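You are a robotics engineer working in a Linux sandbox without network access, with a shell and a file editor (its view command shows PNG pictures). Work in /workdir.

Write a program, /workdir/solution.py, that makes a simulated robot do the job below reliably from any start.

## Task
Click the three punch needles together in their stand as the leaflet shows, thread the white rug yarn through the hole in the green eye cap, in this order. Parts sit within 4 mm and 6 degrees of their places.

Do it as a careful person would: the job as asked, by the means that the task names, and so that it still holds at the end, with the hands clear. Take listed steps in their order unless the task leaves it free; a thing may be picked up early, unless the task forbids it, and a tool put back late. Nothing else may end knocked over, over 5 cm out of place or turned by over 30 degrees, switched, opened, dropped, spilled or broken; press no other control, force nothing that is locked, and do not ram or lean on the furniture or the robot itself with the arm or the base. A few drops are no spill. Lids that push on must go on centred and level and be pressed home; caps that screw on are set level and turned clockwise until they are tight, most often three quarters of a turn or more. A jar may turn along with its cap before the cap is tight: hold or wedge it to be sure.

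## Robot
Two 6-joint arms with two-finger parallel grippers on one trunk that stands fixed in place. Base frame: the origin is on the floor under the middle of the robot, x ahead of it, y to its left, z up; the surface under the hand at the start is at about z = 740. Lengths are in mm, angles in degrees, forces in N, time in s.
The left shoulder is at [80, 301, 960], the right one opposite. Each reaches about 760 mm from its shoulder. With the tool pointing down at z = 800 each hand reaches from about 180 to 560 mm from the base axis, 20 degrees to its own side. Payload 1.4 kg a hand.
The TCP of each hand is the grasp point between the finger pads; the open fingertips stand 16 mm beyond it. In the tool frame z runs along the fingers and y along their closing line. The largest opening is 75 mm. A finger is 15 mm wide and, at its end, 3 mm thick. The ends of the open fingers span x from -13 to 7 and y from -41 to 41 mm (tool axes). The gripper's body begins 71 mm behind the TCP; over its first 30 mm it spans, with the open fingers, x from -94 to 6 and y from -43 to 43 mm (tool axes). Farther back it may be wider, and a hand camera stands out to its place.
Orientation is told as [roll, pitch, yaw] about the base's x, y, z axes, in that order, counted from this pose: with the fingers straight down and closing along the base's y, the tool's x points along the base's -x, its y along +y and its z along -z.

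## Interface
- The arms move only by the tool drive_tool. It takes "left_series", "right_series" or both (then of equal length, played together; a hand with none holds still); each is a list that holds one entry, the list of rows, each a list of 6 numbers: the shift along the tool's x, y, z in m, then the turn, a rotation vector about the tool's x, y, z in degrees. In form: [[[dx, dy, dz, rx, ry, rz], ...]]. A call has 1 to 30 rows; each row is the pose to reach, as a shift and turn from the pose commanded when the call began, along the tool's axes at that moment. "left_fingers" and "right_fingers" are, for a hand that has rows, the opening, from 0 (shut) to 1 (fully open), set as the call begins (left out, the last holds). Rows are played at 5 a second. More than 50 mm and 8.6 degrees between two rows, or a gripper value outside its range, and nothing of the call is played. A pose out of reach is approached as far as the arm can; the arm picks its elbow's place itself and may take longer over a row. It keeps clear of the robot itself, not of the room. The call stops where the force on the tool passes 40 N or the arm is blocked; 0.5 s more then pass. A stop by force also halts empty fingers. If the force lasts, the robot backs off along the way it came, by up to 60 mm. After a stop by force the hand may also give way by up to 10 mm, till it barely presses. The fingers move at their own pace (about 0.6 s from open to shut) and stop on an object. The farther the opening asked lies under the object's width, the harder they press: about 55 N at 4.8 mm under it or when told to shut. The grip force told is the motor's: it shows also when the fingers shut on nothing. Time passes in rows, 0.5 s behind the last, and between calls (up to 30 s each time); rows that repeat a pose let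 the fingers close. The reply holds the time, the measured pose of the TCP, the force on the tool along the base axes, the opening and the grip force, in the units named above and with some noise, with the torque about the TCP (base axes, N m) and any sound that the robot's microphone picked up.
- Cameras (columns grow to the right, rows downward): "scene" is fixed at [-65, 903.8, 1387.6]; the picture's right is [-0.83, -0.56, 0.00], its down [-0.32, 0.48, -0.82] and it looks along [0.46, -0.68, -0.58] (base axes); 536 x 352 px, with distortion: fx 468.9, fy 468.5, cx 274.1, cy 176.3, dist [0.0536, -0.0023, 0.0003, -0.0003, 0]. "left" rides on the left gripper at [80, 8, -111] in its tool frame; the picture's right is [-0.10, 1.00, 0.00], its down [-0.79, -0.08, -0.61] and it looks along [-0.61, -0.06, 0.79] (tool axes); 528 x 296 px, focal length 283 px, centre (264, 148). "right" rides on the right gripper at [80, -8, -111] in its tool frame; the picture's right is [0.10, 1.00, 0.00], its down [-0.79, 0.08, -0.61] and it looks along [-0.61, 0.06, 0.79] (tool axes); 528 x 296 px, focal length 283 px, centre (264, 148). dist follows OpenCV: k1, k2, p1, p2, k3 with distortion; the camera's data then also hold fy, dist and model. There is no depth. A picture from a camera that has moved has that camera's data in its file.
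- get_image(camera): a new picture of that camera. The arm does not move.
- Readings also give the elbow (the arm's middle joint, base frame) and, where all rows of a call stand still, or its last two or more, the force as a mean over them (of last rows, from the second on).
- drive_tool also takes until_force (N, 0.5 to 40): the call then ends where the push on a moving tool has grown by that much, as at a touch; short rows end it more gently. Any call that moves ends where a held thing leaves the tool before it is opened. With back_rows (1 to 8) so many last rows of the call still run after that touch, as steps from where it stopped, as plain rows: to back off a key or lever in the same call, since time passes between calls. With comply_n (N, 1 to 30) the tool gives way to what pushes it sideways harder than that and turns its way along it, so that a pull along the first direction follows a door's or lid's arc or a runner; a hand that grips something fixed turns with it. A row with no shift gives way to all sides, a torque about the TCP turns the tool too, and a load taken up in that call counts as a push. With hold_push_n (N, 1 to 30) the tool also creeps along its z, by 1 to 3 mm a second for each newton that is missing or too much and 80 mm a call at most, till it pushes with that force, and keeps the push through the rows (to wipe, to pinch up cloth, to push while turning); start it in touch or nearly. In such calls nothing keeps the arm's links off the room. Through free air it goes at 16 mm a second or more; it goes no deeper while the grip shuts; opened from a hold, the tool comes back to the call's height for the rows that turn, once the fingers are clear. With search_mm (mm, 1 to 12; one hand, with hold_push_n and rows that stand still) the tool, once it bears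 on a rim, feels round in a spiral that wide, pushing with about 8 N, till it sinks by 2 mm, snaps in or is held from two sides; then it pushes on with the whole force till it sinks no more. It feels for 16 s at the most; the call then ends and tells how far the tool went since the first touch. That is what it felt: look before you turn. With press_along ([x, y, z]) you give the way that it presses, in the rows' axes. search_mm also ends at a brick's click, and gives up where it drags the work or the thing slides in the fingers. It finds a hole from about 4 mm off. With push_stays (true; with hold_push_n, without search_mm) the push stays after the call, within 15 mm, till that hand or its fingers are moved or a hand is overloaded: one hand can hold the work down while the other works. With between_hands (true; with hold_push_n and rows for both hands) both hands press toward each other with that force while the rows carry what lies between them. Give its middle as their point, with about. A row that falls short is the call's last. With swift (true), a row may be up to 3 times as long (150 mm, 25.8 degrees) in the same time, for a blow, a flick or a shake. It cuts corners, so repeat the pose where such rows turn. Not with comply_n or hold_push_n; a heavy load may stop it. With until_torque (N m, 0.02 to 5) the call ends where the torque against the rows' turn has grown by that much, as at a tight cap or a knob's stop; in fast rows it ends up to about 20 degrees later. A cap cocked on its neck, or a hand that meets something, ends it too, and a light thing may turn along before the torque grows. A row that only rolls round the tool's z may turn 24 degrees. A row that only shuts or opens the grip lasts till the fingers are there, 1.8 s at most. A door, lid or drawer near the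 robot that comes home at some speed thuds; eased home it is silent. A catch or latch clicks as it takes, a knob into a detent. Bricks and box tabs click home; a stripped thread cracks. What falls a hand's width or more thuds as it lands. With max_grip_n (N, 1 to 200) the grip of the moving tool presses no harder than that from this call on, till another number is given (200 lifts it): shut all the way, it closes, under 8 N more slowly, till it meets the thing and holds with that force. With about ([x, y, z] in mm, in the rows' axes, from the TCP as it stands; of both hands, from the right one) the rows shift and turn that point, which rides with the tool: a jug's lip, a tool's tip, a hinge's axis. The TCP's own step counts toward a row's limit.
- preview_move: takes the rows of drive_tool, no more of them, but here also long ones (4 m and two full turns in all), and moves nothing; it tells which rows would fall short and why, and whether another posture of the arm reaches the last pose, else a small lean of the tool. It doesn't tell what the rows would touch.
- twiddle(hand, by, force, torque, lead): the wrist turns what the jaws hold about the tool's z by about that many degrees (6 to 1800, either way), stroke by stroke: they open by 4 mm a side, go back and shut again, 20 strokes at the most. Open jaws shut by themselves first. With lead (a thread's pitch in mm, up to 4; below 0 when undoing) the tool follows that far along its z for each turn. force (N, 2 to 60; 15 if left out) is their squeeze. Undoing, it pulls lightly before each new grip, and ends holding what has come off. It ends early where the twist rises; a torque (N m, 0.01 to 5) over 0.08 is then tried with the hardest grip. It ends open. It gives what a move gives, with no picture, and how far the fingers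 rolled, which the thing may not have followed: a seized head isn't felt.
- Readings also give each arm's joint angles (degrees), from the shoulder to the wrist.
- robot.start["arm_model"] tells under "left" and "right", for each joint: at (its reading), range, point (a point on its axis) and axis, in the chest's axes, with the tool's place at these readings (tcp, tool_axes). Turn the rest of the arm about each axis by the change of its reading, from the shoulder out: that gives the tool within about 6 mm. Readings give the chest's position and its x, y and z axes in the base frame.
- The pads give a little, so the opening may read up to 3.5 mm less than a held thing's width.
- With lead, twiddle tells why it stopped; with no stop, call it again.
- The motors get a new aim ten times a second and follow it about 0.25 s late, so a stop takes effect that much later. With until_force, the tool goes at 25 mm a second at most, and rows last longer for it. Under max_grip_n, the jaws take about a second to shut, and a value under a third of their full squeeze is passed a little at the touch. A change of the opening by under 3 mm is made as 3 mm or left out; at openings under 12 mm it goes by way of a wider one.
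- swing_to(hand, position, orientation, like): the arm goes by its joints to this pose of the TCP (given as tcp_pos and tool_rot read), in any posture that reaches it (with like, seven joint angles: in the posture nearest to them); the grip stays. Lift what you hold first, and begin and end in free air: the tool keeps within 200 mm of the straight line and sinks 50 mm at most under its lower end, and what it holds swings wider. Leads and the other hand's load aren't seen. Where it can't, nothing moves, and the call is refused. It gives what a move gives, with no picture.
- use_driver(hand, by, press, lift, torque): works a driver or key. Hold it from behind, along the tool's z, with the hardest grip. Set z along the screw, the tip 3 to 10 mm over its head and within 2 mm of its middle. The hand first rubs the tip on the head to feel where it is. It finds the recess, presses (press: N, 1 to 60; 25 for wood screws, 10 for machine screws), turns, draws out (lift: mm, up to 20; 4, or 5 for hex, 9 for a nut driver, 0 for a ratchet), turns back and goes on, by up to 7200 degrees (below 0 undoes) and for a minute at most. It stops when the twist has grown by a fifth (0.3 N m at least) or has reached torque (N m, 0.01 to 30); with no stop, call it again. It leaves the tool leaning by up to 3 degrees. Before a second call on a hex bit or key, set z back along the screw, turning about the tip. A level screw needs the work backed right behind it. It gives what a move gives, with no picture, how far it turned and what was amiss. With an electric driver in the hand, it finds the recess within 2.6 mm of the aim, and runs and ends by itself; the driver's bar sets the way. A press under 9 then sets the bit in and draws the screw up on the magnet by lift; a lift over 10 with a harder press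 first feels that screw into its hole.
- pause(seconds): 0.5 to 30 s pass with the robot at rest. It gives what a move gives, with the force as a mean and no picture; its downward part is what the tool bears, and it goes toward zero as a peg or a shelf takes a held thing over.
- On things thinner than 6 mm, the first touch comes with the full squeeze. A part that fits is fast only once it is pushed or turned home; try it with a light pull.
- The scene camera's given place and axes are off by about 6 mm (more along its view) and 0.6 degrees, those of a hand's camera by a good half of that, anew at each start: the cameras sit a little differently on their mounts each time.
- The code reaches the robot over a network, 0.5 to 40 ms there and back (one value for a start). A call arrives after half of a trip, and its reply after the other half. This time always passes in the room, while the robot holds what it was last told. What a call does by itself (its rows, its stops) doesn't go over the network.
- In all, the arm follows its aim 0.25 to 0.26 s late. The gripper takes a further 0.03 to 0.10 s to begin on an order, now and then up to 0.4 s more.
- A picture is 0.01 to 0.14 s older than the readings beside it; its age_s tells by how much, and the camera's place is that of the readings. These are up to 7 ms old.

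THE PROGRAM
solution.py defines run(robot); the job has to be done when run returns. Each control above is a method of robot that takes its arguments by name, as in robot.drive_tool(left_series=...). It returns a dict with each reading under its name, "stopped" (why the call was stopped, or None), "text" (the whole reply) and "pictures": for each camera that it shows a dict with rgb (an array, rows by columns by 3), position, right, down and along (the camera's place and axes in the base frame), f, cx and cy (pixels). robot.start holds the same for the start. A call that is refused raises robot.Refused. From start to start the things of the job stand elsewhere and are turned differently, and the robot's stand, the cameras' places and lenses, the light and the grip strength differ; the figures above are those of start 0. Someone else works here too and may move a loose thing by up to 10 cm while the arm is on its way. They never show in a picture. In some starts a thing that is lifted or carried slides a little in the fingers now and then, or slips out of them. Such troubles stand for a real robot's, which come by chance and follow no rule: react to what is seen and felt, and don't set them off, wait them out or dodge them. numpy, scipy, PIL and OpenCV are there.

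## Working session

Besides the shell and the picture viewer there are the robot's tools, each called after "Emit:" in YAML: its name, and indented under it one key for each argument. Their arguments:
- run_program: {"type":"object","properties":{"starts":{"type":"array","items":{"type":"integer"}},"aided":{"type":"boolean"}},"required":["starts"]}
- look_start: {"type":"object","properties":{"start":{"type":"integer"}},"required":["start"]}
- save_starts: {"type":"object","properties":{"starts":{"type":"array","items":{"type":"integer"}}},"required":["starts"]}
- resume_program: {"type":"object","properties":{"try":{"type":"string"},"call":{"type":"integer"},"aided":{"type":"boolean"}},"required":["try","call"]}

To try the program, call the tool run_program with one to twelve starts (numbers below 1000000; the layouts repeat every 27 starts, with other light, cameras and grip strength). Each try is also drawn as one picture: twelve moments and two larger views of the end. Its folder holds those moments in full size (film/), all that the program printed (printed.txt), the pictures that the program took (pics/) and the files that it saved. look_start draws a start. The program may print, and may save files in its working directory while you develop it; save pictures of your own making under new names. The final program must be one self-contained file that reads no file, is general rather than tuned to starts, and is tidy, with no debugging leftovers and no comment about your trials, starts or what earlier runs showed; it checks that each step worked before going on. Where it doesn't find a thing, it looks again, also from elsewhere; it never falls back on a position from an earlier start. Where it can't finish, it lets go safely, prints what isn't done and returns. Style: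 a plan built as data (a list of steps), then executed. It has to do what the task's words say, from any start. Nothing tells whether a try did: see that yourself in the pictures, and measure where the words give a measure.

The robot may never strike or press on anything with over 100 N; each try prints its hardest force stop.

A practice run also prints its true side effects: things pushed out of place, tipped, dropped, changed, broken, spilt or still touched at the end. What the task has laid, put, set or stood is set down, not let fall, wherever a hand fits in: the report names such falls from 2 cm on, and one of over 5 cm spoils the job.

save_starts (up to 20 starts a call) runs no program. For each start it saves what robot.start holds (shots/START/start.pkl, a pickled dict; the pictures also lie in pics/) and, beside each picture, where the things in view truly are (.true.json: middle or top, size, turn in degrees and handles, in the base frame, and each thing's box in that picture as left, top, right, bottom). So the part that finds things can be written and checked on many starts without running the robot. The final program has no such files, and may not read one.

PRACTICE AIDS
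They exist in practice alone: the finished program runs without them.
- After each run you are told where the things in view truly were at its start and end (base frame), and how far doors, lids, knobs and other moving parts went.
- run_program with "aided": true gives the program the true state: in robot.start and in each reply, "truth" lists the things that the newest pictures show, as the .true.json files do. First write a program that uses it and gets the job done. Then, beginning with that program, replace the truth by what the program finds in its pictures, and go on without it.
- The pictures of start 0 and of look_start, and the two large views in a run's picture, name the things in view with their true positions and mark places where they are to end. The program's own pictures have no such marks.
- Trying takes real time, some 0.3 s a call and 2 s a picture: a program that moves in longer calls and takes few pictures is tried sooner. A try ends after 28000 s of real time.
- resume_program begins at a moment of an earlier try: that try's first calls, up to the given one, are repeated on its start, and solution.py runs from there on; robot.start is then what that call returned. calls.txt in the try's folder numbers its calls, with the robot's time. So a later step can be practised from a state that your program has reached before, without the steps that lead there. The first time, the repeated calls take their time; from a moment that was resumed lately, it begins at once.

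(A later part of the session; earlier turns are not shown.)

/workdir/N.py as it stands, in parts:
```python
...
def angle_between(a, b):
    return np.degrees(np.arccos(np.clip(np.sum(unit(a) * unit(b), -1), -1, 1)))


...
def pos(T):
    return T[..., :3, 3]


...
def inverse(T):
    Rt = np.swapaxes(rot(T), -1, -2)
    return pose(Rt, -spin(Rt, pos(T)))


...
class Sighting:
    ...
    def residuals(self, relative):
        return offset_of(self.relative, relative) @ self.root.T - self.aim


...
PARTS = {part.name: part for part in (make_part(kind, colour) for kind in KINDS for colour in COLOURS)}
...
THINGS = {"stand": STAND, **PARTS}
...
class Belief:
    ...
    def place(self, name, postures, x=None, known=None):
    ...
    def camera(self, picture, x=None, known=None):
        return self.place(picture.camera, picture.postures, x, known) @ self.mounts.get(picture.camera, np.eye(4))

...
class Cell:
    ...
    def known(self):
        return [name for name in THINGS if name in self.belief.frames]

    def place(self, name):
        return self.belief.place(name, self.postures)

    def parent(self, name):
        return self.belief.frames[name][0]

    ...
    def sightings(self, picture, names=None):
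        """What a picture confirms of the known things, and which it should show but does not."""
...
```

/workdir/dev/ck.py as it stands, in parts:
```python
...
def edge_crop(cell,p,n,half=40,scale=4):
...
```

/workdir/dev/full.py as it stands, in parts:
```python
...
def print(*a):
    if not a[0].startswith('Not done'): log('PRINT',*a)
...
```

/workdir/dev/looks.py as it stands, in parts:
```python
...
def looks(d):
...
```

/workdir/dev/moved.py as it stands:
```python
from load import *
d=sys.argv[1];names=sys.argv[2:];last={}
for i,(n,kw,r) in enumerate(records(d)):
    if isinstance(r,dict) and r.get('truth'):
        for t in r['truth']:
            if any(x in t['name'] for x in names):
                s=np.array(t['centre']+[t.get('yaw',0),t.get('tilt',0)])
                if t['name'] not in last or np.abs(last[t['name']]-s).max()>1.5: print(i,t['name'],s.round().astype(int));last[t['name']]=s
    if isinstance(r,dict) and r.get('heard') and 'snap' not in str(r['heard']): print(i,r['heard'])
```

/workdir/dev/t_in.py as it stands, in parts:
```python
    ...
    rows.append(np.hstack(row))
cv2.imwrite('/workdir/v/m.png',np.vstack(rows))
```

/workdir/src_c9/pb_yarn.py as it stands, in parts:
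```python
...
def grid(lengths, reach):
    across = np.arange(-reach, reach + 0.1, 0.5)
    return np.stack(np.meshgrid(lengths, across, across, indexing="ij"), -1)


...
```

```bash
cd /workdir; grep -n "PRINT\|TROUBLE\|>set_in\|>pick\|>seat\|>lay\|>put_aside" runs/039_start78/log.txt | cut -c1-150 | head -40; cd dev; export OMP_NUM_THREADS=1 OPENBLAS_NUM_THREADS=1; python3 moved.py 039_start78 "blue needle point" | head -40
```

```text
33:>set_in_place blue point [call 60]
66:  >pick blue point left p0 r20 s0.64 w15.5 o34 d6.1 k0.0 [call 115]
73:  >seat blue point left p0 r20 s0.64 w15.5 o34 d6.1 k0.0 [call 125]
80:    TROUBLE the blue point does not sit in the fingers as it did
81:  TROUBLE the blue point does not sit in the fingers as it did
82:PRINT Could not put the blue point in its place: the blue point does not sit in the fingers as it did
84:  >put_aside blue point [call 139]
85:    TROUBLE there is no place to lay the blue point
86:PRINT While clearing the left hand: there is no place to lay the blue point
87:  >put_aside blue point [call 140]
88:    TROUBLE there is no place to lay the blue point
89:PRINT While clearing the left hand: there is no place to lay the blue point
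90:  >put_aside blue point [call 140]
91:    TROUBLE there is no place to lay the blue point
92:PRINT While clearing the left hand: there is no place to lay the blue point
95:>set_in_place blue point [call 140]
156:    TROUBLE the blue point is not to be found
157:  TROUBLE the blue point is not to be found
158:PRINT Could not put the blue point in its place: the blue point is not to be found
161:>set_in_place green point [call 253]
171:  >pick green point left p-90 r90 s0.39 w15.5 o34 d6.1 k0.0 [call 258]
178:  >lay_down green point [call 273]
190:  >pick green point left p65 r270 s0.94 w15.5 o34 d6.1 k0.0 [call 287]
197:  >seat green point left p65 r270 s0.94 w15.5 o34 d6.1 k0.0 [call 298]
211:>set_in_place red point [call 330]
221:  >pick red point right p124 r270 s0.49 w3 o11 d6 k0 [call 335]
228:  >lay_down red point [call 346]
240:  >pick red point right p60 r270 s1.20 w15.5 o34 d6.1 k0.0 [call 358]
247:  >seat red point right p60 r270 s1.20 w15.5 o34 d6.1 k0.0 [call 370]
262:>set_in_place blue point [call 392]
317:    TROUBLE the blue point is not to be found
318:  TROUBLE the blue point is not to be found
319:PRINT Could not put the blue point in its place: the blue point is not to be found
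323:>set_in_place blue point [call 505]
376:    TROUBLE the blue point is not to be found
377:  TROUBLE the blue point is not to be found
378:PRINT Could not put the blue point in its place: the blue point is not to be found
382:>set_in_place blue point [call 620]
435:    TROUBLE the blue point is not to be found
436:  TROUBLE the blue point is not to be found
0 blue needle point [429 367 776  11   0]
124 blue needle point [430 367 824  11   0]
126 blue needle point [445 132 839 -47   1]
128 blue needle point [445 133 827 -47   1]
137 blue needle point [444 135 826 -47   0]
139 blue needle point [445 136 876 -47   0]
140 blue needle point [446 137 926 -47   0]
141 blue needle point [431 117 957 -51  26]
142 blue needle point [413 125 794   7  90]
142 thud
```

```bash
cd /workdir; sed -n 33,81p runs/039_start78/log.txt | cut -c1-170 | grep -v "fingers [lr]" | tail -28; cd dev; cat > t_seen.py <<'E'
from ck import *
d,n=sys.argv[1:3];ks=[int(x) for x in sys.argv[3:]];ims=[]
for k,nn,cell,p,T in looks(d):
    if k in ks: ims.append(edge_crop(cell,p,n,50,4))
    if k>max(ks): break
plot.grid(ims,4,'/workdir/v/m.png')
E
```

```text
    look 34 l found 1 missed ['red point'] 
    look 35 l found 4 missed [] 
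    look 36 l found 2 missed [] 
    look 37 l found 2 missed [] 
    look 38 r found 2 missed [] 
    look 39 r found 6 missed [] 
    look 40 r found 1 missed [] 
    look 41 r found 4 missed [] 
    >note_parts blue point [call 109]
    >confirm_part blue point [call 109]
      look 42 l found 3 missed ['blue point'] blue point: - moved 0.2 err [ 0.8 -2.3 -3.7] tilt 8/0 yaw 11 z 776
      look 43 l found 2 missed [] blue point: 18/28 moved 2.1 err [ 0.4 -1.5 -1.6] tilt 7/0 yaw 11 z 776
      >note_parts blue point [call 115]
  >shove_block blue point [call 115]
   direct left 0 20.0 0.64
  >pick blue point left p0 r20 s0.64 w15.5 o34 d6.1 k0.0 [call 115]
    >close_on blue point left p0 r20 s0.64 w15.5 o34 d6.1 k0.0 [call 115]
      look 44 l found 3 missed ['red point'] blue point: 19/30 moved 1.0 err [-0.1 -0.4  0.3] tilt 1/0 yaw 11 z 776
      look 45 l found 2 missed ['red point'] blue point: 16/28 moved 0.1 err [-0.2 -0.6  0.2] tilt 1/0 yaw 11 z 776
    look 46 l found 2 missed ['red point'] blue point: - moved 0.8 err [ 0.3 -0.2  0.4] tilt 1/0 yaw 11 z 824
  >seat blue point left p0 r20 s0.64 w15.5 o34 d6.1 k0.0 [call 125]
    look 47 l found 3 missed [] blue point: - moved 0.2 err [ 0.3 -0.5 -0.4] tilt 0/1 yaw -47 z 839
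    look 48 r found 5 missed ['green point'] blue point: - moved 0.1 err [-0.1 -0.6  0.3] tilt 0/0 yaw -47 z 826
    look 49 l found 4 missed [] blue point: - moved 0.7 err [0.3 0.  0. ] tilt 0/0 yaw -47 z 826
    look 50 r found 5 missed ['green point'] blue point: - moved 0.1 err [0.3 0.  0. ] tilt 0/0 yaw -47 z 826
    look 51 l found 4 missed ['blue point'] blue point: - moved 0.2 err [ 0.3 -0.   0.1] tilt 0/0 yaw -47 z 826
    TROUBLE the blue point does not sit in the fingers as it did
  TROUBLE the blue point does not sit in the fingers as it did
```

```bash
cd /workdir/dev; export OMP_NUM_THREADS=1 OPENBLAS_NUM_THREADS=1; timeout 300 python3 t_seen.py 039_start78 "blue point" 42 43 44 45 46 47 48 49; cat ../src/p8_s*
```

```text
# ---------------------------------------------------------------- surveying the table

WORK_AREA = np.array(list(itertools.product(np.arange(230.0, 800, 30), np.arange(-430.0, 700, 30), [TABLE])))


def view_worth(cameras, points, gap, boxes):
    """How well each camera pose would show each point past some boxes and fingers with a gap, from 0 to 1."""
    local = carry(inverse(cameras), points)
    across, down = (np.moveaxis(local[..., :2] / np.maximum(local[..., 2:], 1), -1, 0))
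    clear = (np.abs(across) < 0.88) & (down > -0.48) & (down < np.minimum(np.abs(np.abs(across) - gap / 290) - 0.18, 0.3))
    for box in boxes:
        clear &= ~box.hides(pos(cameras), points)
    steep = (pos(cameras)[:, None, 2] - points[:, 2]) / norm(local)
    return clear * np.clip(380 / norm(local), 0, 1) ** 2 * np.clip(2.2 * steep - 0.9, 0, 1)


def sweep(cell, points, wants, count, distances=(280, 400), hands=HANDS, together=False, boxes=()):
    """Take pictures from the postures that best show the wanted points, bit by bit or all together."""
    options = [cell.viewpoints(hand, points, distances, (0, 45), 8000, cell.shapes() + cell.parked_shapes(OTHER[hand]))
               for hand in hands]
    owner = np.repeat(hands, [len(q) for q, _ in options])
    q, cameras = (np.concatenate(part) for part in zip(*options))
    gap, chosen = max(cell.arms[hand].gap for hand in hands), []
    worth = np.vstack([view_worth(some, points, gap, boxes) for some in np.array_split(cameras, 20)], dtype=np.float32)
    if together:
        worth *= np.mean(worth > 0, 1, keepdims=True) ** 6
    for _ in range(min(count, len(q))):
        apart = [np.minimum(1, 0.3 + norm(q[:, 3:] - q[k, 3:]) / 90) * (norm(pos(cameras) - pos(cameras[k])) > 60)
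                 for k in chosen]
        chosen.append(np.argmax(worth @ wants * np.min(apart + [np.ones(len(q))], 0)))
        wants *= 1 - 0.6 * worth[chosen[-1]]
    pictures = []
    for hand in sorted(set(owner[chosen]), key=lambda hand: -norm(cell.arms[hand].q - PARK)):
        cell.park(OTHER[hand])
        own = [k for k in chosen if owner[k] == hand]
        while own:
            own.sort(key=lambda k: -norm(q[k] - cell.arms[hand].q))
            cell.go(str(hand), q[own.pop()])
            pictures.append(cell.look(str(hand)))
    return pictures


def search(cell, points, count):
    """Pictures of some points on the table, past what stands about and with the fingers shut."""
    for hand in HANDS:
        if cell.arms[hand].opening:
            cell.park(hand)
            cell.arms[hand].set_fingers(0)
    return sweep(cell, points, np.ones(len(points)), count, (220, 380), boxes=cell.boxes())


def searches(cell, near):
    """Ever more pictures: round a place, if there is one, then behind what stands about, then of the whole table."""
    spots = plan_points(TABLE + 4)[::6, ::6].reshape(-1, 3)
    gaps = np.min([box.distance(spots) for box in cell.boxes()], 0)
    nooks = spots[(gaps > 4) & (gaps < 34)]
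    areas = [(nooks[nooks[:, 0] > np.median(nooks[:, 0])], 7), (WORK_AREA, 12), (nooks, 10), (WORK_AREA, 12)]
    if near is not None and (around := (norm((spots - near)[:, :2]) < 135) & (gaps > 4)).any():
        areas.insert(0, (spots[around], 5))
    pictures = []
    for points, count in areas:
        pictures = pictures[-12:] + search(cell, points, count)
        yield pictures


def fit_mount(pictures, guess, doubt):
    """Where a camera sits on its gripper, from the outline of the fingers; the guess is good to about doubt."""
    told = [picture.place for picture in pictures]
    for picture in pictures:
        picture.place, picture.screens = np.eye(4), []
    seams = {round(picture.gap): finger_seam(picture.gap) for picture in pictures}

    def trace(place, span):
        return [Edges(picture, place, [seams[round(picture.gap)]], span) for picture in pictures]

    tool, _ = fit_outline(trace, inverse(guess), information(*[doubt] * 3, 0.4, 0.4, 0.4) * len(pictures) / 2,
                          np.geomspace(4.5 * doubt, 2, 6))
    for picture, place in zip(pictures, told):
        picture.place = place
    return inverse(tool)


def spot_stand(picture):
    """The stand's sighting in a picture that shows all three rings, however far off the camera's place is."""
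    rings, eye, best = [], pos(picture.place), None
    for colour in COLOURS:
        spots = [(picture.on_level(centre, STAND_TOP), area) for centre, area in picture.blobs(colour)]
        rings.append([spot for spot, area in spots if 300 < true_area(picture, spot, area) < 1500])
    for red, blue, green in itertools.product(*rings):
        if abs(norm(green - red) - 150) < 35 and norm((red + green) / 2 - blue) < 12:
            middle = eye + (blue - eye) * 150 / norm(green - red)
            guess = pose(about(2, bearing(green - red)), middle) @ at(y=-HOLES["blue"][1])
            place, (edges,) = fit_outline(lambda place, span: [STAND.trace(picture, place, span)], guess,
                                          information(10, 10, 15, 5, 5, 5), (6, 5, 3, 2))
            sighting = Sighting(edges, place)
            if sighting.hits > max(70, 0.6 * sighting.looked) and (best is None or sighting.hits > best.hits):
                best = sighting
    return best


def true_area(picture, spot, pixels):
    """The area square to the line of sight of so many pixels at a spot."""
    local = picture.local(spot)
    return pixels * local[2] ** 3 / norm(local) / picture.f[0] ** 2


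def level(place, height):
    """The upright pose nearest to a place, at a height."""
    return pose(about(2, bearing(rot(place)[:, 0])), [*pos(place)[:2], height])


def resting_poses(part):
    """The ways a part may stand, lie or lean on the table or hang on the point block."""
    tilts = {"point": (90, 76, 106), "handle": (93, 82, 103), "cap": (90, 135)}[part.kind]
    axes = [heading(h) * math.sin(math.radians(t)) + UP * math.cos(math.radians(t))
            for t in tilts for h in range(0, 360, 12 if part.kind != "cap" else 30)]
    poses = pose(frame_along(np.array(axes)), np.zeros(3))
    poses[:, 2, 3] = TABLE - part.lowest(poses)
    heights = [-part.stages[0, 0]] + [BLOCK_SIZE[2] + 7] * (part.kind == "point")
    return np.array([*(at(z=TABLE + height) for height in heights), *poses])


def colour_match(part, places, pictures):
    """For each place, the matching less the mismatching area of the part's colours, and the area in view."""
    gain, area, views = np.zeros(len(places)), np.zeros(len(places)), 1e-9
    for picture in pictures:
        weight = min(1, 350 / norm(picture.local(pos(places[0])))) ** 2
        views += weight
        for drum in part.drums:
            points, areas = drum.patches()
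            points, areas = carry(places, points), areas @ np.swapaxes(rot(places), -1, -2)
            facing = np.maximum(np.sum(areas * unit(pos(picture.place) - points), -1), 0) * weight
            facing *= picture.shows(points[0].mean(0))
            match = picture.sample(drum.colour, points) - (0.2 if drum.colour == "grey" else 0.4)
            gain += np.sum(facing * np.maximum(match, picture.sample("black", points) - 1.05), -1)
            area += facing.sum(-1)
    return gain / views, area / views


def likely_poses(part, picture, pixel, pictures, rng):
    """Gain, area and place of the resting pose behind a pixel that best explains the colours, and of its reverse."""
    def match(places):
        gains, areas = colour_match(part, places, pictures)
        return gains - 40 * (part.kind == "cap") * (places[:, 2, 2] < 0.9), areas

    def polished(place):
        for size in (1.4, 1, 0.6, 0.35):
            jitter = rng.normal(size=(30, 3)) * size * (np.arange(30) > 0)[:, None]
            trials = pose(about(2, 6 * jitter[:, 2]) @ rot(place), pos(place) + jitter * [2.5, 2.5, 0])
            gains, areas = match(trials)
            place = trials[gains.argmax()]
        return gains.max(), areas[gains.argmax()], place

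    places = resting_poses(part)
    places[:, :3, 3] = picture.on_level(np.tile(pixel, (len(places), 1)), places[:, 2, 3])
    results = [polished(places[k]) for k in np.argsort(-match(places)[0])[:1 if part.kind == "cap" else 3]]
    best = max(results, key=lambda result: result[0])
    pivot = at(*carry(best[2], part.middles()[0]))
    return [best] if best[2][2, 2] > 0.9 else [best, polished(rolled(pivot, 180) @ inverse(pivot) @ best[2])]


def on_work_area(cell, spot):
    """Whether a spot on the table is before the robot and not behind the leaflet."""
    hidden = [shape.distance(spot) < -3 for shape in cell.furniture.get("leaflet", [])[1:]]
    return norm(WORK_AREA - spot).min() < 70 and not any(hidden)


def spot_parts(cell, pictures, names):
    """Search the pictures for loose parts; gives the place of each that is found."""
    taken = [name for name in cell.known() if name not in names]
    shapes = [THINGS[name].shape(cell.place(name)) for name in taken] + cell.screens()
    found = {}
    for colour in {PARTS[name].colour for name in names}:
        own = [THINGS[name].shape(cell.place(name)) for name in taken if THINGS[name].colour in (colour, "")]
        blobs = [(area, picture, centre) for picture in pictures for centre, area in picture.blobs(colour)]
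        tried, offers = [], []
        for area, picture, centre in sorted(blobs, key=lambda blob: -blob[0]):
            spots = picture.on_level(np.tile(centre, (4, 1)), TABLE + np.array([9.0, 20, 34, 47]))
            if (not 90 < true_area(picture, spots[0], area) < 900 or norm(spots[0] - pos(picture.place)) > 750
                    or not on_work_area(cell, spots[0]) or any(norm(spots - spot).min() < 9 for spot in tried) or any(s.distance(spots).min() < 3 for s in own)):
                continue
            views = [[view for view in pictures if view.shows(spot, 6)
                      and not hidden_by(shapes, pos(view.place), spot[None])[0]] for spot in spots]
            around = np.array([(0, 0, 0), *(4 * heading(np.arange(0, 360, 60)))])
            support = [np.mean([view.sample(colour, spot + around).max() for view in seen] or [0])
                       for spot, seen in zip(spots, views)]
            if max(support) < 0.55:
                continue
            k = int(np.argmax(np.array(support) - [0, 0.05, 0.1, 0.1]))
            tried.append(spots[k])
            near = sorted(views[k], key=lambda view: norm(view.local(spots[k])))[:5]
            fits = [(*fit, part) for part in PARTS.values() if part.colour == colour
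                    for fit in likely_poses(part, picture, centre, near, cell.rng)]
            for gain, seen_area, guess, part in fits:
                if part.name in names and gain > max(0.75 * max(fit[0] for fit in fits), 0.12 * seen_area):
                    place, share = refine_part(part, guess, near, shapes)
                    offers.append((share + gain / seen_area, part.name, place, share))
        for _, name, place, share in sorted(offers, key=lambda offer: -offer[0]):
            apart = all(norm(pos(place) - pos(other)) > 10 for other in found.values())
            if name not in found and share > 0.45 and apart:
                found[name] = place
    return found


def refine_part(part, guess, pictures, shapes):
    """Fit a part's outline in several pictures; gives its place and the share of its outline that is seen."""
    place, traced = fit_outline(lambda place, span: [part.trace(view, place, span, shapes) for view in pictures],
                                guess, information(3, 3, 3, 5, 5, 1), (4, 3, 2))
    return place, sum(edges.hits(place) for edges in traced) / max(20, sum(edges.looked for edges in traced))


def lying(part, spots, bearings):
    """Poses in which a part rests flat on the table: a cap upright, the others on their sides."""
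    tilt, height = {"point": (90, 8), "handle": (92.5, 13), "cap": (0, 6.5)}[part.kind]
    return pose(about(2, bearings + 90) @ about(0, tilt), spots * [1, 1, 0] + (TABLE + height) * UP)


def resting(part, place, tolerance=3.0):
    """A place set onto the table where it nearly lies flat there, with the spread of its errors."""
    axis = rot(place)[:, 2]
    flat = lying(part, pos(place), bearing(axis))
    if angle_between(axis, rot(flat)[:, 2]) < (30 if part.kind == "cap" else 5) and abs(flat[2, 3] - place[2, 3]) < tolerance:
        return flat, (3, 3, 0.05, 0.05, 0.05, 0.01) if part.kind == "cap" else (3, 0.1, 3, 0.4, 4, 0.01)
    return pose(frame_along(axis), pos(place)), (3, 3, 3, 4, 4, 0.01)


def calibrate(cell, pictures):
    """Find the stand, the furniture and the parts in the survey's pictures, and with them the errors of the arms.

    The first round lets the arms' own motion tell where their cameras sit; the second begins from there.
    """
    belief = cell.belief
    own = {hand: [picture for picture in pictures if picture.camera == hand] for hand in HANDS}
    for hand in HANDS:
        belief.mounts[hand] = fit_mount(own[hand], cell.told_mounts[hand], 3.3)
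    belief.reset_arms(5.0)
    for picture in pictures:
        cell.situate(picture)
    views = [(picture, {"stand": sighting}) for picture in pictures if (sighting := spot_stand(picture))]
    if len({picture.camera for picture, _ in views}) < len(HANDS):
        raise Trouble("the stand is not in sight of both hands")
    stand = level(views[0][0].place @ views[0][1]["stand"].relative, STAND_TOP)
    belief.put("stand", stand, (60, 60, 0.2, 0.1, 0.1, 15))
    belief.absorb(views, 1.5, 6)
    for first in (True, False):
        for picture in pictures:
            cell.situate(picture)
        cell.furniture = {"leaflet": leaflet_shapes(spot_leaflet(pictures, cell.rng))}
        for name, place in spot_parts(cell, pictures, list(PARTS)).items():
            belief.put(name, *resting(PARTS[name], place, 5))
        views = [(picture, cell.sightings(picture)[0]) for picture in pictures]
        for hand in () if first else HANDS:
            belief.mounts[hand] = fit_mount(own[hand], nudge(belief.error(hand, "flange")) @ belief.mounts[hand], 1.3)
        belief.reset_arms(5.0 * first)
        belief.put("stand", level(cell.place("stand"), STAND_TOP), (20, 20, 0.2, 0.1, 0.1, 5))
        for name in set(cell.known()) & set(PARTS):
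            belief.loosen(name, np.where(np.diag(belief.cov)[belief.slots[name]] > 4, 8, 0))
        belief.absorb(views, 1.2, 6)
    for picture in pictures:
        cell.situate(picture)
    cell.furniture = spot_furniture(cell, pictures)
    cell.block_home = pos(cell.furniture["point block"][0].place)
    cell.yarn_map = YarnMap(cell, pictures)
    cell.yarn = next((end.line for end in cell.yarn_map.ends(cell)), None)
    spots = [pos(cell.place(name)) for name in cell.known()] + [pos(shapes[0].place) for shapes in cell.furniture.values()]
    mark_border(cell, [*spots, *carry(cell.furniture["point block"][0].place, BLOCK_SIZE * [[-0.5], [0.5]])])
    cell.span = np.minimum(np.min(spots, 0) + [25, 0, 0], pos(stand) - [110, 200, 0]), np.minimum(np.max(spots, 0), 620)


def take_survey(cell):
    """Pictures of the whole table, and by each hand of the stand, with open and with shut fingers."""
    for hand in HANDS:
        cell.park(hand)
        cell.arms[hand].set_fingers(0)
    x, y, _ = WORK_AREA.T
    pictures = sweep(cell, WORK_AREA, np.where((x < 760) & (y > -350) & (y < 660), 1, 0.3), 14)
    seen = [(sighting.hits, picture.place @ sighting.relative) for picture in pictures if (sighting := spot_stand(picture))]
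    if not seen:
        raise Trouble("the stand is not to be found")
    rings = STAND.middles()[::2, None] + 35 * heading(np.arange(0, 360, 60))
    rings = carry(max(seen, key=lambda pair: pair[0])[1], rings.reshape(-1, 3))
    for hand, opening in itertools.product(sorted(HANDS, key=lambda hand: hand != pictures[-1].camera), (0, FULL_GAP)):
        cell.arms[hand].set_fingers(opening)
        pictures += sweep(cell, rings, np.ones(len(rings)), 2, (260, 450), (hand,), together=True)
    return pictures


def survey(cell):
    """Learn where everything is."""
    calibrate(cell, take_survey(cell))


def find_stand(cell):
    """Find the stand anew by its rings, with what stands in it, if the latest pictures have missed it."""
    if not cell.stand_misses:
        return
    last = cell.place("stand")
    with cell.supposing([Box(last, STAND_SIZE + [200, 200, 230])]):
        points = carry(last, cell.rng.uniform(-1, 1, (150, 3)) * [190, 130, 0])
        pictures = sweep(cell, points, np.ones(len(points)), 5, (300, 480))
    plans = [in_plan(picture, np.dstack([picture.likeness(colour) for colour in COLOURS]), STAND_TOP) for picture in pictures]
    maps = sum(image * weight[..., None] for image, weight in plans) / (0.02 + sum(weight for _, weight in plans))[..., None]
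    ring = heading(np.arange(0, 360, 15))[:, :2]
    points = np.vstack([HOLES[colour] + radius * ring for colour in COLOURS for radius in (14, 23)])
    weights = np.repeat(np.kron(np.eye(3), [[1], [-0.6]]), len(ring), 0)
    place = match_plan(maps, points, lambda yaw: weights, bearing(rot(last)[:, 0]) + np.arange(-45, 46, 3), cell.rng)
    cell.belief.put("stand", level(place, STAND_TOP), (3, 3, 0.2, 0.1, 0.1, 2))
    views = [(picture, cell.sightings(picture)[0]) for picture in pictures]
    if sum("stand" in found for _, found in views) < 2:
        cell.belief.put("stand", last, (3, 3, 0.2, 0.1, 0.1, 2))
        raise Trouble("the stand is not to be found")
    cell.belief.absorb(views, 1.0, 4)
    cell.stand_misses = 0


def find_block(cell):
    """Find the point block anew near where it is believed to be."""
    last = cell.furniture["point block"][0]
    points = carry(last.place, cell.rng.uniform(-1, 1, (80, 3)) * [95, 50, 0] + last.size[2] / 2 * UP)
    pictures = sweep(cell, points, np.ones(len(points)), 4, (240, 400), together=True)
    block = spot_block(pictures, [cell.shape("stand"), *cell.furniture["skein"], *cell.furniture["leaflet"]], cell.rng)
    if norm(pos(block.place) - pos(last.place)) < 40:
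        cell.furniture["point block"] = [block]


def note_parts(cell, pictures, name):
    """Look for a part in pictures, along with any of its colour whose place is not known."""
    names = [other for other in PARTS if other == name or other not in cell.known()]
    found = spot_parts(cell, pictures, names)
    for other, place in found.items():
        for mistaken in cell.known():
            if mistaken in PARTS and cell.parent(mistaken) is None and norm(pos(cell.place(mistaken)) - pos(place)) < 12:
                cell.forget(mistaken)
        cell.belief.put(other, *resting(PARTS[other], place))
    if found:
        cell.belief.absorb([(picture, cell.sightings(picture, list(found))[0]) for picture in pictures], 1.0, 4)
        mark_border(cell, [pos(place) for place in found.values()])
    return name in found


def from_elsewhere(picture, target):
    """A rating of lines of sight that likes those far from the one of a picture."""
    return lambda sights: np.minimum(angle_between(sights, target - pos(picture.place)) / 35, 1) ** 2


def confirm_part(cell, name):
    """Make a loose part out afresh in two close pictures, or forget it."""
    target = pos(cell.place(name))
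    pictures = [cell.view(target, (0, 40))]
    pictures.append(cell.view(target, (0, 50), (pictures[0].camera,), from_elsewhere(pictures[0], target)))
    if note_parts(cell, pictures, name) and norm(pos(cell.place(name)) - target) < 45:
        return True
    if name in cell.known():
        cell.forget(name)
    return False


def locate(cell, name):
    """Find a loose part: where it was, round there, or anywhere on the table."""
    if name in cell.known() and confirm_part(cell, name):
        return
    for pictures in searches(cell, cell.last_seen.get(name)):
        if note_parts(cell, pictures, name) and confirm_part(cell, name):
            return
    raise Trouble(f"the {name} is not to be found")
```

View /workdir/v/m.png

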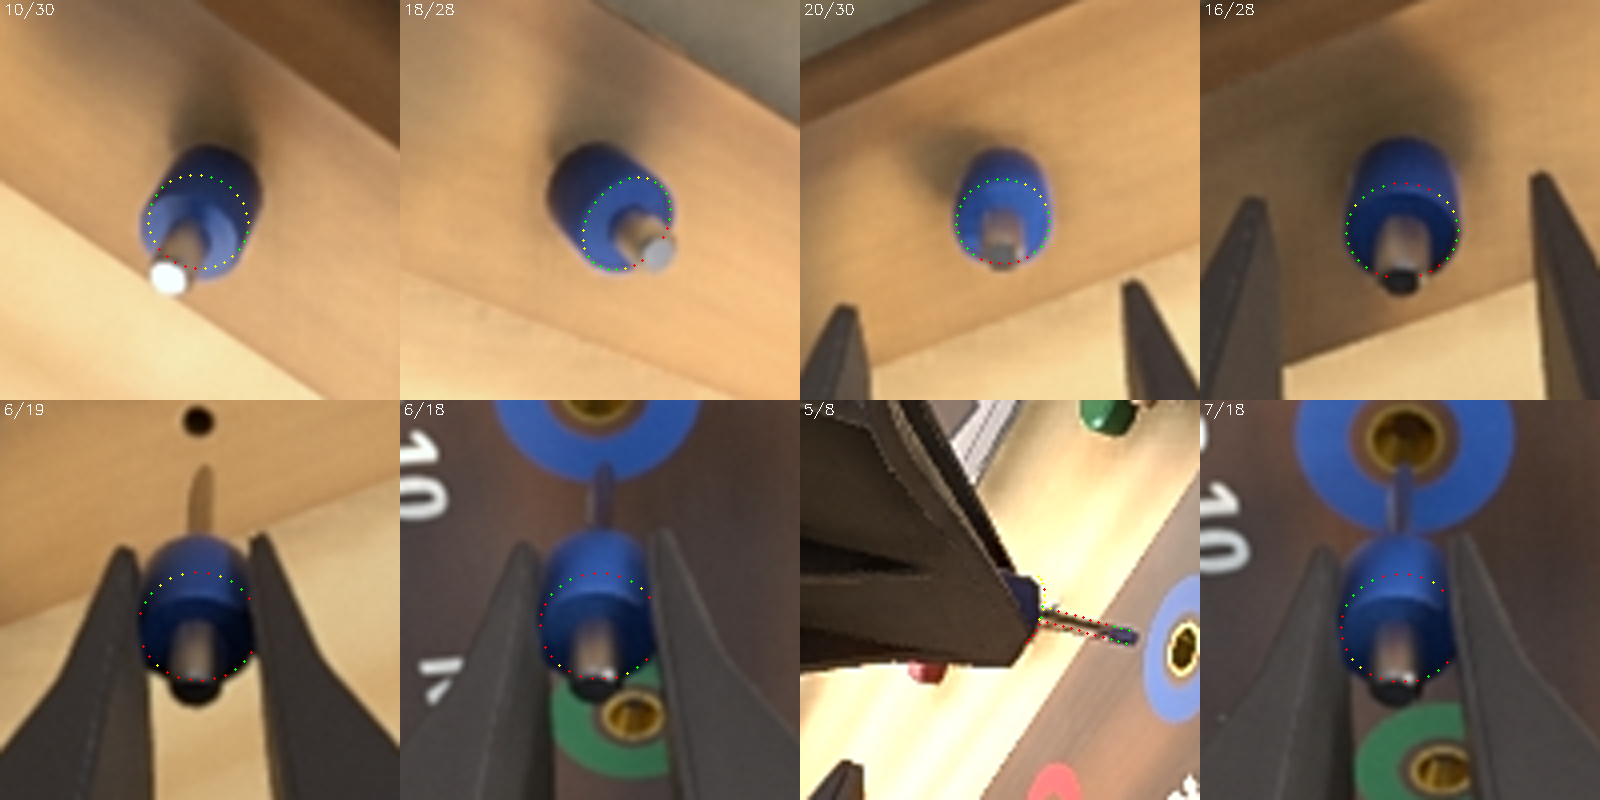

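```bash
cd /workdir; sed -n '/^class Drum/,/^class Sighting/p' src/p3*; cd dev; cat > t_up.py <<'E'
from ck import *
old=Cell.thing
def new(self,name):
    t=THINGS[name]
    if name!='stand' and t.kind=='point' and self.parent(name)!='stand': return t
    return old(self,name)
for d in sys.argv[1:]:
    for k,nn,cell,p,T in looks(d):
        if k>140: break
        for n in cell.known():
            if n in PARTS and PARTS[n].kind=='point' and cell.parent(n)!='stand' and nn==n and cell.belief.place(n,p.postures)[2,2]>0.9:
                out=[]
                for f in (old,new):
                    Cell.thing=f;found,missed=cell.sightings(p,[n]);s=found.get(n)
                    P=cell.belief.place(n,p.postures)
                    out.append('%d/%d %s'%(s.hits,s.looked,np.round(s.residuals(inverse(p.place)@P).__matmul__(s.residuals(inverse(p.place)@P)),1)) if s else 'MISS' if missed else '-')
                print(d[4:],k,p.camera[0],n[:3],cell.parent(n),'slant',round(angle_between(pos(p.place)-pos(P),P[:3,2])),out)
E
export OMP_NUM_THREADS=1 OPENBLAS_NUM_THREADS=1; timeout 500 python3 t_up.py 039_start78 039_start61 038_start51 | sed "s/start//; s/[]['\"]//g" | cut -c1-70 | column -c 220
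```

```text
class Drum:
    """A coloured cylinder about a thing's z: solid, a band, a rod or a flat disc."""
    colour: str
    low: float
    high: float
    radius: float
    kind: str = "solid"
    at: tuple = (0.0, 0.0)
    slants: tuple = (0, 180)  # the angles from its axis under which its outline can be relied on
    bare: bool = False  # the colour lies round it and not on it
    bevel: float = 0.0

    def outline(self, eye):
        """Points and tangents of the colour's border seen from eye, and points inside it."""
        origin = np.array([*self.at, 0.0])
        eye = eye - origin
        facing = math.degrees(math.atan2(eye[1], eye[0]))
        half = math.degrees(math.acos(min(1.0, self.radius / max(math.hypot(eye[0], eye[1]), 1e-6))))
        angles = facing + np.arange(-174.0, 180, 12)
        front = np.abs(angles - facing) < half
        points, tangents = [np.zeros((0, 3))], [np.zeros((0, 3))]
        steep = abs(eye[2]) > math.hypot(eye[0], eye[1])
        for z, sign in ((self.high, 1), (self.low, -1)):
            if self.kind == "disc":
                keep = np.full(len(angles), sign > 0)
            elif self.kind == "solid" and sign * (eye[2] - z) > 0:
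                keep = ~front
            else:
                keep = front & (self.kind != "rod")
            points.append(heading(angles[keep]) * (self.radius - self.bevel * (not steep)) + (z - sign * self.bevel * steep) * UP)
            tangents.append(heading(angles[keep] + 90))
        if self.high - self.low > 2 and half > 15:
            heights = np.linspace(self.low, self.high, 2 + max(2, int((self.high - self.low) / 2.2)))[1:-1]
            for side in (-half, half):
                points.append(heading(facing + side) * self.radius + heights[:, None] * UP)
                tangents.append(np.tile(UP, (len(heights), 1)))
        count = None if self.slants[0] <= angle_between(eye, UP) <= self.slants[1] else 0
        points, tangents = np.vstack(points)[:count], np.vstack(tangents)[:count]
        inside = np.where(tangents[:, 2:] > 0, points * UP, (self.low + self.high) / 2 * UP)
        if self.kind == "band":
            inside += 0.9 * points * [1, 1, 0] * (tangents[:, 2:] == 0)
        if self.bare:
            inside = 2 * points - inside
        return points + origin, tangents, inside + origin

    def patches(self):
        """Middles of small patches of the surface, and their normals times their areas."""
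        ring = heading(np.arange(0, 360, 90 if self.kind == "rod" else 30))
        count = max(1, round((self.high - self.low) / 4))
        heights = self.low + (np.arange(count) + 0.5) * (self.high - self.low) / count
        points = [ring * self.radius * (0.3 if self.kind == "rod" else 1) + z * UP for z in heights]
        areas = [ring * 2 * np.pi * self.radius * (self.high - self.low) / count / len(ring)] * count
        for (z, sign), share in itertools.product(((self.high, 1), (self.low, -1)), (0.5, 0.87)):
            if self.kind == "solid":
                points.append(ring * self.radius * share + z * UP)
                areas.append(np.tile(sign * UP * np.pi * self.radius**2 / 2 / len(ring), (len(ring), 1)))
        return np.vstack(points), np.vstack(areas)


@dataclass
class Seam:
    """A fixed piece of outline."""
    colour: str
    points: np.ndarray
    tangents: np.ndarray
    inside: np.ndarray

    def outline(self, eye):
        return self.points, self.tangents, self.inside


def finger_seam(gap):
    """The edges of the two fingers that their camera sees against the table, in the tool frame."""
    tip, heel, pad = (5.6, 0, 14.9), (-8.1, 0, 14.9), (-41.2, 0, -35)
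    outer, kink, root = (5.6, 2.35, 14.9), (7.6, 6.1, -14.4), (7.4, 20.5, -48)
    lines = [(outer, kink, 6, (0, -1, 0)), (kink, root, 10, (0, -1, 0)), (tip, outer, 2, (0, 0, -1))]
    if gap > 30:
        lines += [(tip, heel, 3, (0, 1, -1)), (heel, pad, 12, (0, 1, 0))]
    rows = []
    for side, (a, b, count, inward) in itertools.product((-1, 1), lines):
        way = np.subtract(b, a)
        for point in a + np.linspace(0, 1, count + 2)[1:-1, None] * way + [0, gap / 2, 0]:
            rows.append(np.array([point, unit(way), point + inward]) * [1, side, 1])
    return Seam("black", *np.swapaxes(rows, 0, 1))


def steepest_fall(profiles, steps, span):
    """Where each profile falls most steeply, to a fraction of a pixel, and by how much."""
    smooth = ndimage.gaussian_filter1d(profiles, 1.2, axis=1, mode="nearest")
    fall = -np.gradient(smooth, axis=1)
    score = np.where(np.abs(steps) <= span, fall * (1 - 0.3 * (steps / span) ** 2), -1e9)
    peak = score.argmax(1)
    rows = np.arange(len(peak))[:, None]
    near = np.clip(peak[:, None] + np.arange(-4, 5), 0, len(steps) - 1)
    weight = np.maximum(fall[rows, near] - 0.35 * fall[rows, peak[:, None]], 0) + 1e-9
    where = np.sum(weight * steps[near], 1) / weight.sum(1)
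    return where, smooth[rows[:, 0], near[:, 0]] - smooth[rows[:, 0], near[:, -1]]


class Edges:
    """Where one picture shows the outline of a thing, looked for within span pixels of a guessed place."""

    def __init__(self, picture, place, pieces, span, shapes=()):
        self.picture = picture
        outlines = [piece.outline(carry(inverse(place), pos(picture.place))) for piece in pieces]
        points, tangents, inside = (np.vstack(part) for part in zip(*outlines))
        owner = np.repeat(np.arange(len(pieces)), [len(outline[0]) for outline in outlines])
        beside = carry(place, points + 1.2 * unit(points - inside))
        seen = picture.shows(carry(place, points), 3) & picture.shows(beside, 1)
        seen[seen] = ~hidden_by(shapes, pos(picture.place), carry(place, points[seen]))
        points, tangents, inside, owner = points[seen], tangents[seen], inside[seen], owner[seen]
        uv = picture.project(carry(place, points))
        normals = unit(picture.project(carry(place, points + 0.1 * tangents)) - uv)[:, ::-1] * [1, -1]
        normals *= np.sign(np.sum(normals * (uv - picture.project(carry(place, inside))), -1))[:, None]
        steps = np.arange(-span - 3, span + 3.01, 0.5)
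        where, good = np.zeros(len(uv)), np.zeros(len(uv), bool)
        for k in np.unique(owner):
            own, colour = owner == k, pieces[k].colour
            rgb = lookup(picture.rgb, uv[own, None] + steps[:, None] * normals[own, None])
            where[own], drop = steepest_fall(tint(rgb, colour), steps, span)
            within = uv[own, None] + (where[own, None, None] - [[0.7], [2]]) * normals[own, None]
            good[own] = ((drop > 4 + 0.07 * lookup(picture.rgb, within[:, 1]).max(-1))
                         & (lookup(picture.likeness(colour), within).max(-1) > 0.25))
        self.looked = len(points)
        self.plain = int(np.sum(good | np.array([piece.colour in COLOURS for piece in pieces])[owner]))
        self.points, self.normals, self.owner = points[good], normals[good], np.eye(len(pieces))[owner[good]]
        self.offsets = (np.sum(uv * normals, -1) + where)[good]

    def misses(self, place):
        return np.sum(self.picture.project(carry(place, self.points)) * self.normals, -1) - self.offsets

    def hits(self, place):
        return int(np.sum(np.abs(self.misses(place)) < 1.1))

    def equations(self, place, scale):
        """Information and pull on a nudge of the thing; errors common to its edges are allowed for."""
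        relative = inverse(self.picture.place) @ place
        X, miss = carry(relative, self.points), self.misses(place)
        slope = self.normals * self.picture.f / X[:, 2:]
        slope = np.column_stack([slope, -np.sum(slope * X[:, :2], -1) / X[:, 2]]) @ rot(relative)
        J = np.hstack([slope, np.radians(np.cross(self.points, slope)),
                       EDGE_SHIFT * self.normals, EDGE_SWELL * self.owner])
        weight = 1 / (1 + (miss / scale) ** 2) ** 2 / EDGE_NOISE**2
        H, g = J.T @ (J * weight[:, None]), -J.T @ (weight * miss)
        gain = H[:6, 6:] @ np.linalg.inv(H[6:, 6:] + np.eye(len(g) - 6))
        return H[:6, :6] - gain @ H[6:, :6], g[:6] - gain @ g[6:]


def rough_fit(picture, place, drums, reach):
    """A place shifted across the view, by so many pixels at most, to where its drums best cover their colours."""
    shifts = np.array(list(itertools.product(np.linspace(-reach, reach, 1 + 2 * int(reach / 1.5)), repeat=2)))
    fit = -norm(shifts) / 50
    for drum in drums:
        points, _, inside = (carry(place, part) for part in drum.outline(carry(inverse(place), pos(picture.place))))
        seen = picture.shows(points)
        if drum.colour in COLOURS and seen.any():
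            uv = picture.project(points[seen])
            out = 1.5 * unit(uv - picture.project(inside[seen]))
            fit += np.subtract(*(lookup(picture.likeness(drum.colour), uv + step + shifts[:, None]) for step in (-out, out))).sum(1)
    return shifted(place, rot(picture.place)[:, :2] @ (shifts[fit.argmax()] / picture.f) * picture.local(pos(place))[2])


def information(*spreads):
    return np.diag(1 / np.square(np.array(spreads, float)))


def fit_outline(trace, guess, prior, spans):
    """Refine a place; trace(place, span) gives a list of Edges and prior is the information on the guess."""
    place, traced = guess, []
    for span in spans:
        traced = trace(place, span)
        for scale in (span, max(span / 2, 1.2), max(span / 3, 1.2)):
            H, g = (sum(part) for part in zip(*(edges.equations(place, scale) for edges in traced)))
            place = place @ nudge(np.linalg.solve(H + prior, g - prior @ offset_of(guess, place)))
    return place, traced


class Sighting:bash: column: command not found
```

```bash
cd /workdir && wc -l src/* && cat src/pd*
```

```text
    14 src/p0_head.py
   215 src/p1_geom.py
   125 src/p2_room.py
   328 src/p3_sight.py
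    91 src/p4_things.py
   132 src/p5_belief.py
   189 src/p6_arm.py
   311 src/p7_cell.py
   150 src/p8_a_furniture.py
   365 src/p8_survey.py
   247 src/p9_grasps.py
   347 src/pa_steps.py
   278 src/pb_yarn.py
   455 src/pc_thread.py
   141 src/pd_plan.py
  3388 total
# ---------------------------------------------------------------- the plan


@dataclass
class Step:
    words: str
    action: callable
    subject: str = None  # when this is undone, so is the step
    arguments: tuple = ()
    stage: str = ""  # within a stage, the steps on one subject need not wait for those on another
    vital: bool = True  # the later steps cannot do without it
    tries: int = 6
    failures: int = 0
    done: bool = False


def finish(cell):
    for hand in HANDS:
        cell.park(hand)


def make_plan(cell):
    """The leaflet's steps, each for the three needles, the hardest to get at first; then the yarn."""
    def remoteness(colour):
        return carry(cell.place("stand"), [*HOLES[colour], 0])[0] + 40 * (colour == "blue")

    def squaring(name, subject, stage=""):
        return Step(f"turn the eye of the {name} across the stand", square_eye, subject, (name,), stage, vital=False, tries=2)

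    plan, colours = [Step("find the stand", find_stand, "stand")], sorted(COLOURS, key=remoteness, reverse=True)
    for kind in KINDS:
        if kind == "handle":
            loose = [(f"{colours[k]} handle", colours[:k]) for k in (1, 2)] + [(f"{colour} cap", colours) for colour in colours]
            plan += [Step(f"lay the {name} handy", make_handy, None, (name, before), vital=False, tries=2) for name, before in loose]
        for name in (f"{colour} {kind}" for colour in colours):
            plan.append(Step(f"put the {name} in its place", set_in_place, name, (name,), kind))
            if kind != "point":
                plan.append(Step(f"click the {name} home", click, name, (name,), kind, vital=False, tries=4))
            if kind == "cap":
                plan.append(squaring(name, name, kind))
    return plan + [Step("take the end of the yarn", take_yarn, "yarn"),
                   Step("push the yarn into the green eye", feed_yarn, "yarn"),
                   Step("draw the yarn through the green eye", draw_yarn, "yarn"),
                   *(squaring(f"{colour} cap", "yarn") for colour in COLOURS),
                   Step("see that the yarn stays in the green eye", check_yarn, "yarn"),
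                   Step("take the hands away", finish)]


def put_aside(cell, name):
    """Lay a held part down wherever it can be taken again."""
    hand = cell.parent(name)
    check_hold(cell, name)
    places, scores = relay_places(cell, name, seat_table(cell, name))
    for height in (0, 5, 12):
        score, place = plan_laying(cell, hand, name, cell.belief.relative(name), 0, shifted(places, height * UP), scores)
        if score > 0:
            return lay_down(cell, name, place)
    raise Trouble(f"there is no place to lay the {name}")


def back_off(cell, hand):
    """Lift a hand out from among the things; an empty one close to the other arm goes the way that parts them most."""
    arm, other = cell.arms[hand], cell.arm_shapes(OTHER[hand])
    ways = np.array([HOVER * UP, HOVER / 3 * UP])
    if cell.is_empty(hand) and clearance(*cell.arm_balls(hand, arm.q, cell.hand_balls(hand)), other).min() < 40:
        ways = unit(cell.rng.normal(size=(150, 3)) + 0.5 * UP) * HOVER
        q = arm.joints_for(shifted(arm.tool, np.array([0.15, 0.5, 1])[:, None, None] * ways))
        ways = ways[np.argsort(-np.nan_to_num(cell.room(hand, q, cell.obstacles(hand), reach=60).sum(0), nan=-999))]
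    elif pos(arm.tool)[2] > STAND_TOP + 150:
        return
    for way in ways[joint_room(arm.joints_for(shifted(arm.tool, ways))) > 0][:1]:
        arm.slide(shifted(arm.tool, way), pace=8)


def clear_hand(cell, hand):
    """Leave a hand empty and out of the way, with what it held laid down."""
    arm = cell.arms[hand]
    if cell.is_empty(hand):
        if np.abs(arm.q - PARK).max() < 3:
            return
        if arm.opening == 0 and arm.gap > 2:
            arm.set_fingers(arm.gap + 16)
    elif cell.yarn_hand == hand:
        if cell.threaded is not None:
            return leave_yarn(cell, hand)
        if norm(carry(arm.tool, cell.held) - pos(eye_of(cell))).min() < 10:
            arm.slide(arm.tool @ at(*(cell.held[0] - cell.held[-1])), pace=5)
    back_off(cell, hand)
    for name in cell.held_by(hand):
        put_aside(cell, name)
    if cell.yarn_hand == hand:
        lay_yarn(cell)
    cell.park(hand)


def recover(cell):
    """Clear both hands, trying again where that goes wrong itself."""
    for hand in sorted(HANDS, key=cell.is_empty, reverse=True) * 3:
        try:
            clear_hand(cell, hand)
        except (Trouble, cell.robot.Refused) as trouble:
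            print(f"While clearing the {hand} hand: {trouble}")


def next_step(plan):
    """The first step that is not done; one that has failed twice lets the others of its stage go first."""
    waiting = [step for step in plan if not step.done and (step.vital or step.failures < step.tries)]
    ready = [step for k, step in enumerate(waiting) if k == 0 or step.stage and step.stage == waiting[0].stage
             and all(earlier.subject != step.subject for earlier in waiting[:k])]
    return min(ready, key=lambda step: step.failures // 2, default=None)


def execute(cell, plan):
    """Do the steps, until none is left or a vital one keeps failing; tells whether none is left."""
    while step := next_step(plan):
        if step.failures >= step.tries:
            return False
        try:
            if step.failures and step.action is set_in_place:
                check_support(cell, step.subject)
            step.action(cell, *step.arguments)
            step.done = True
        except (Trouble, cell.robot.Refused) as trouble:
            print(f"Could not {step.words}: {trouble}")
            step.failures += 1
            recover(cell)
            undone = ["yarn", *(name for name in PARTS if not cell.is_seated(name))] + ["stand"] * (cell.stand_misses > 0)
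            for other in plan:
                other.done &= other.subject not in undone
    return True


def run(robot):
    cell = Cell(robot)
    plan = [Step("look the table over", survey)]
    if execute(cell, plan):
        plan += make_plan(cell)
        execute(cell, plan)
    for step in plan:
        if not step.done:
            print(f"Not done: {step.words}")
```

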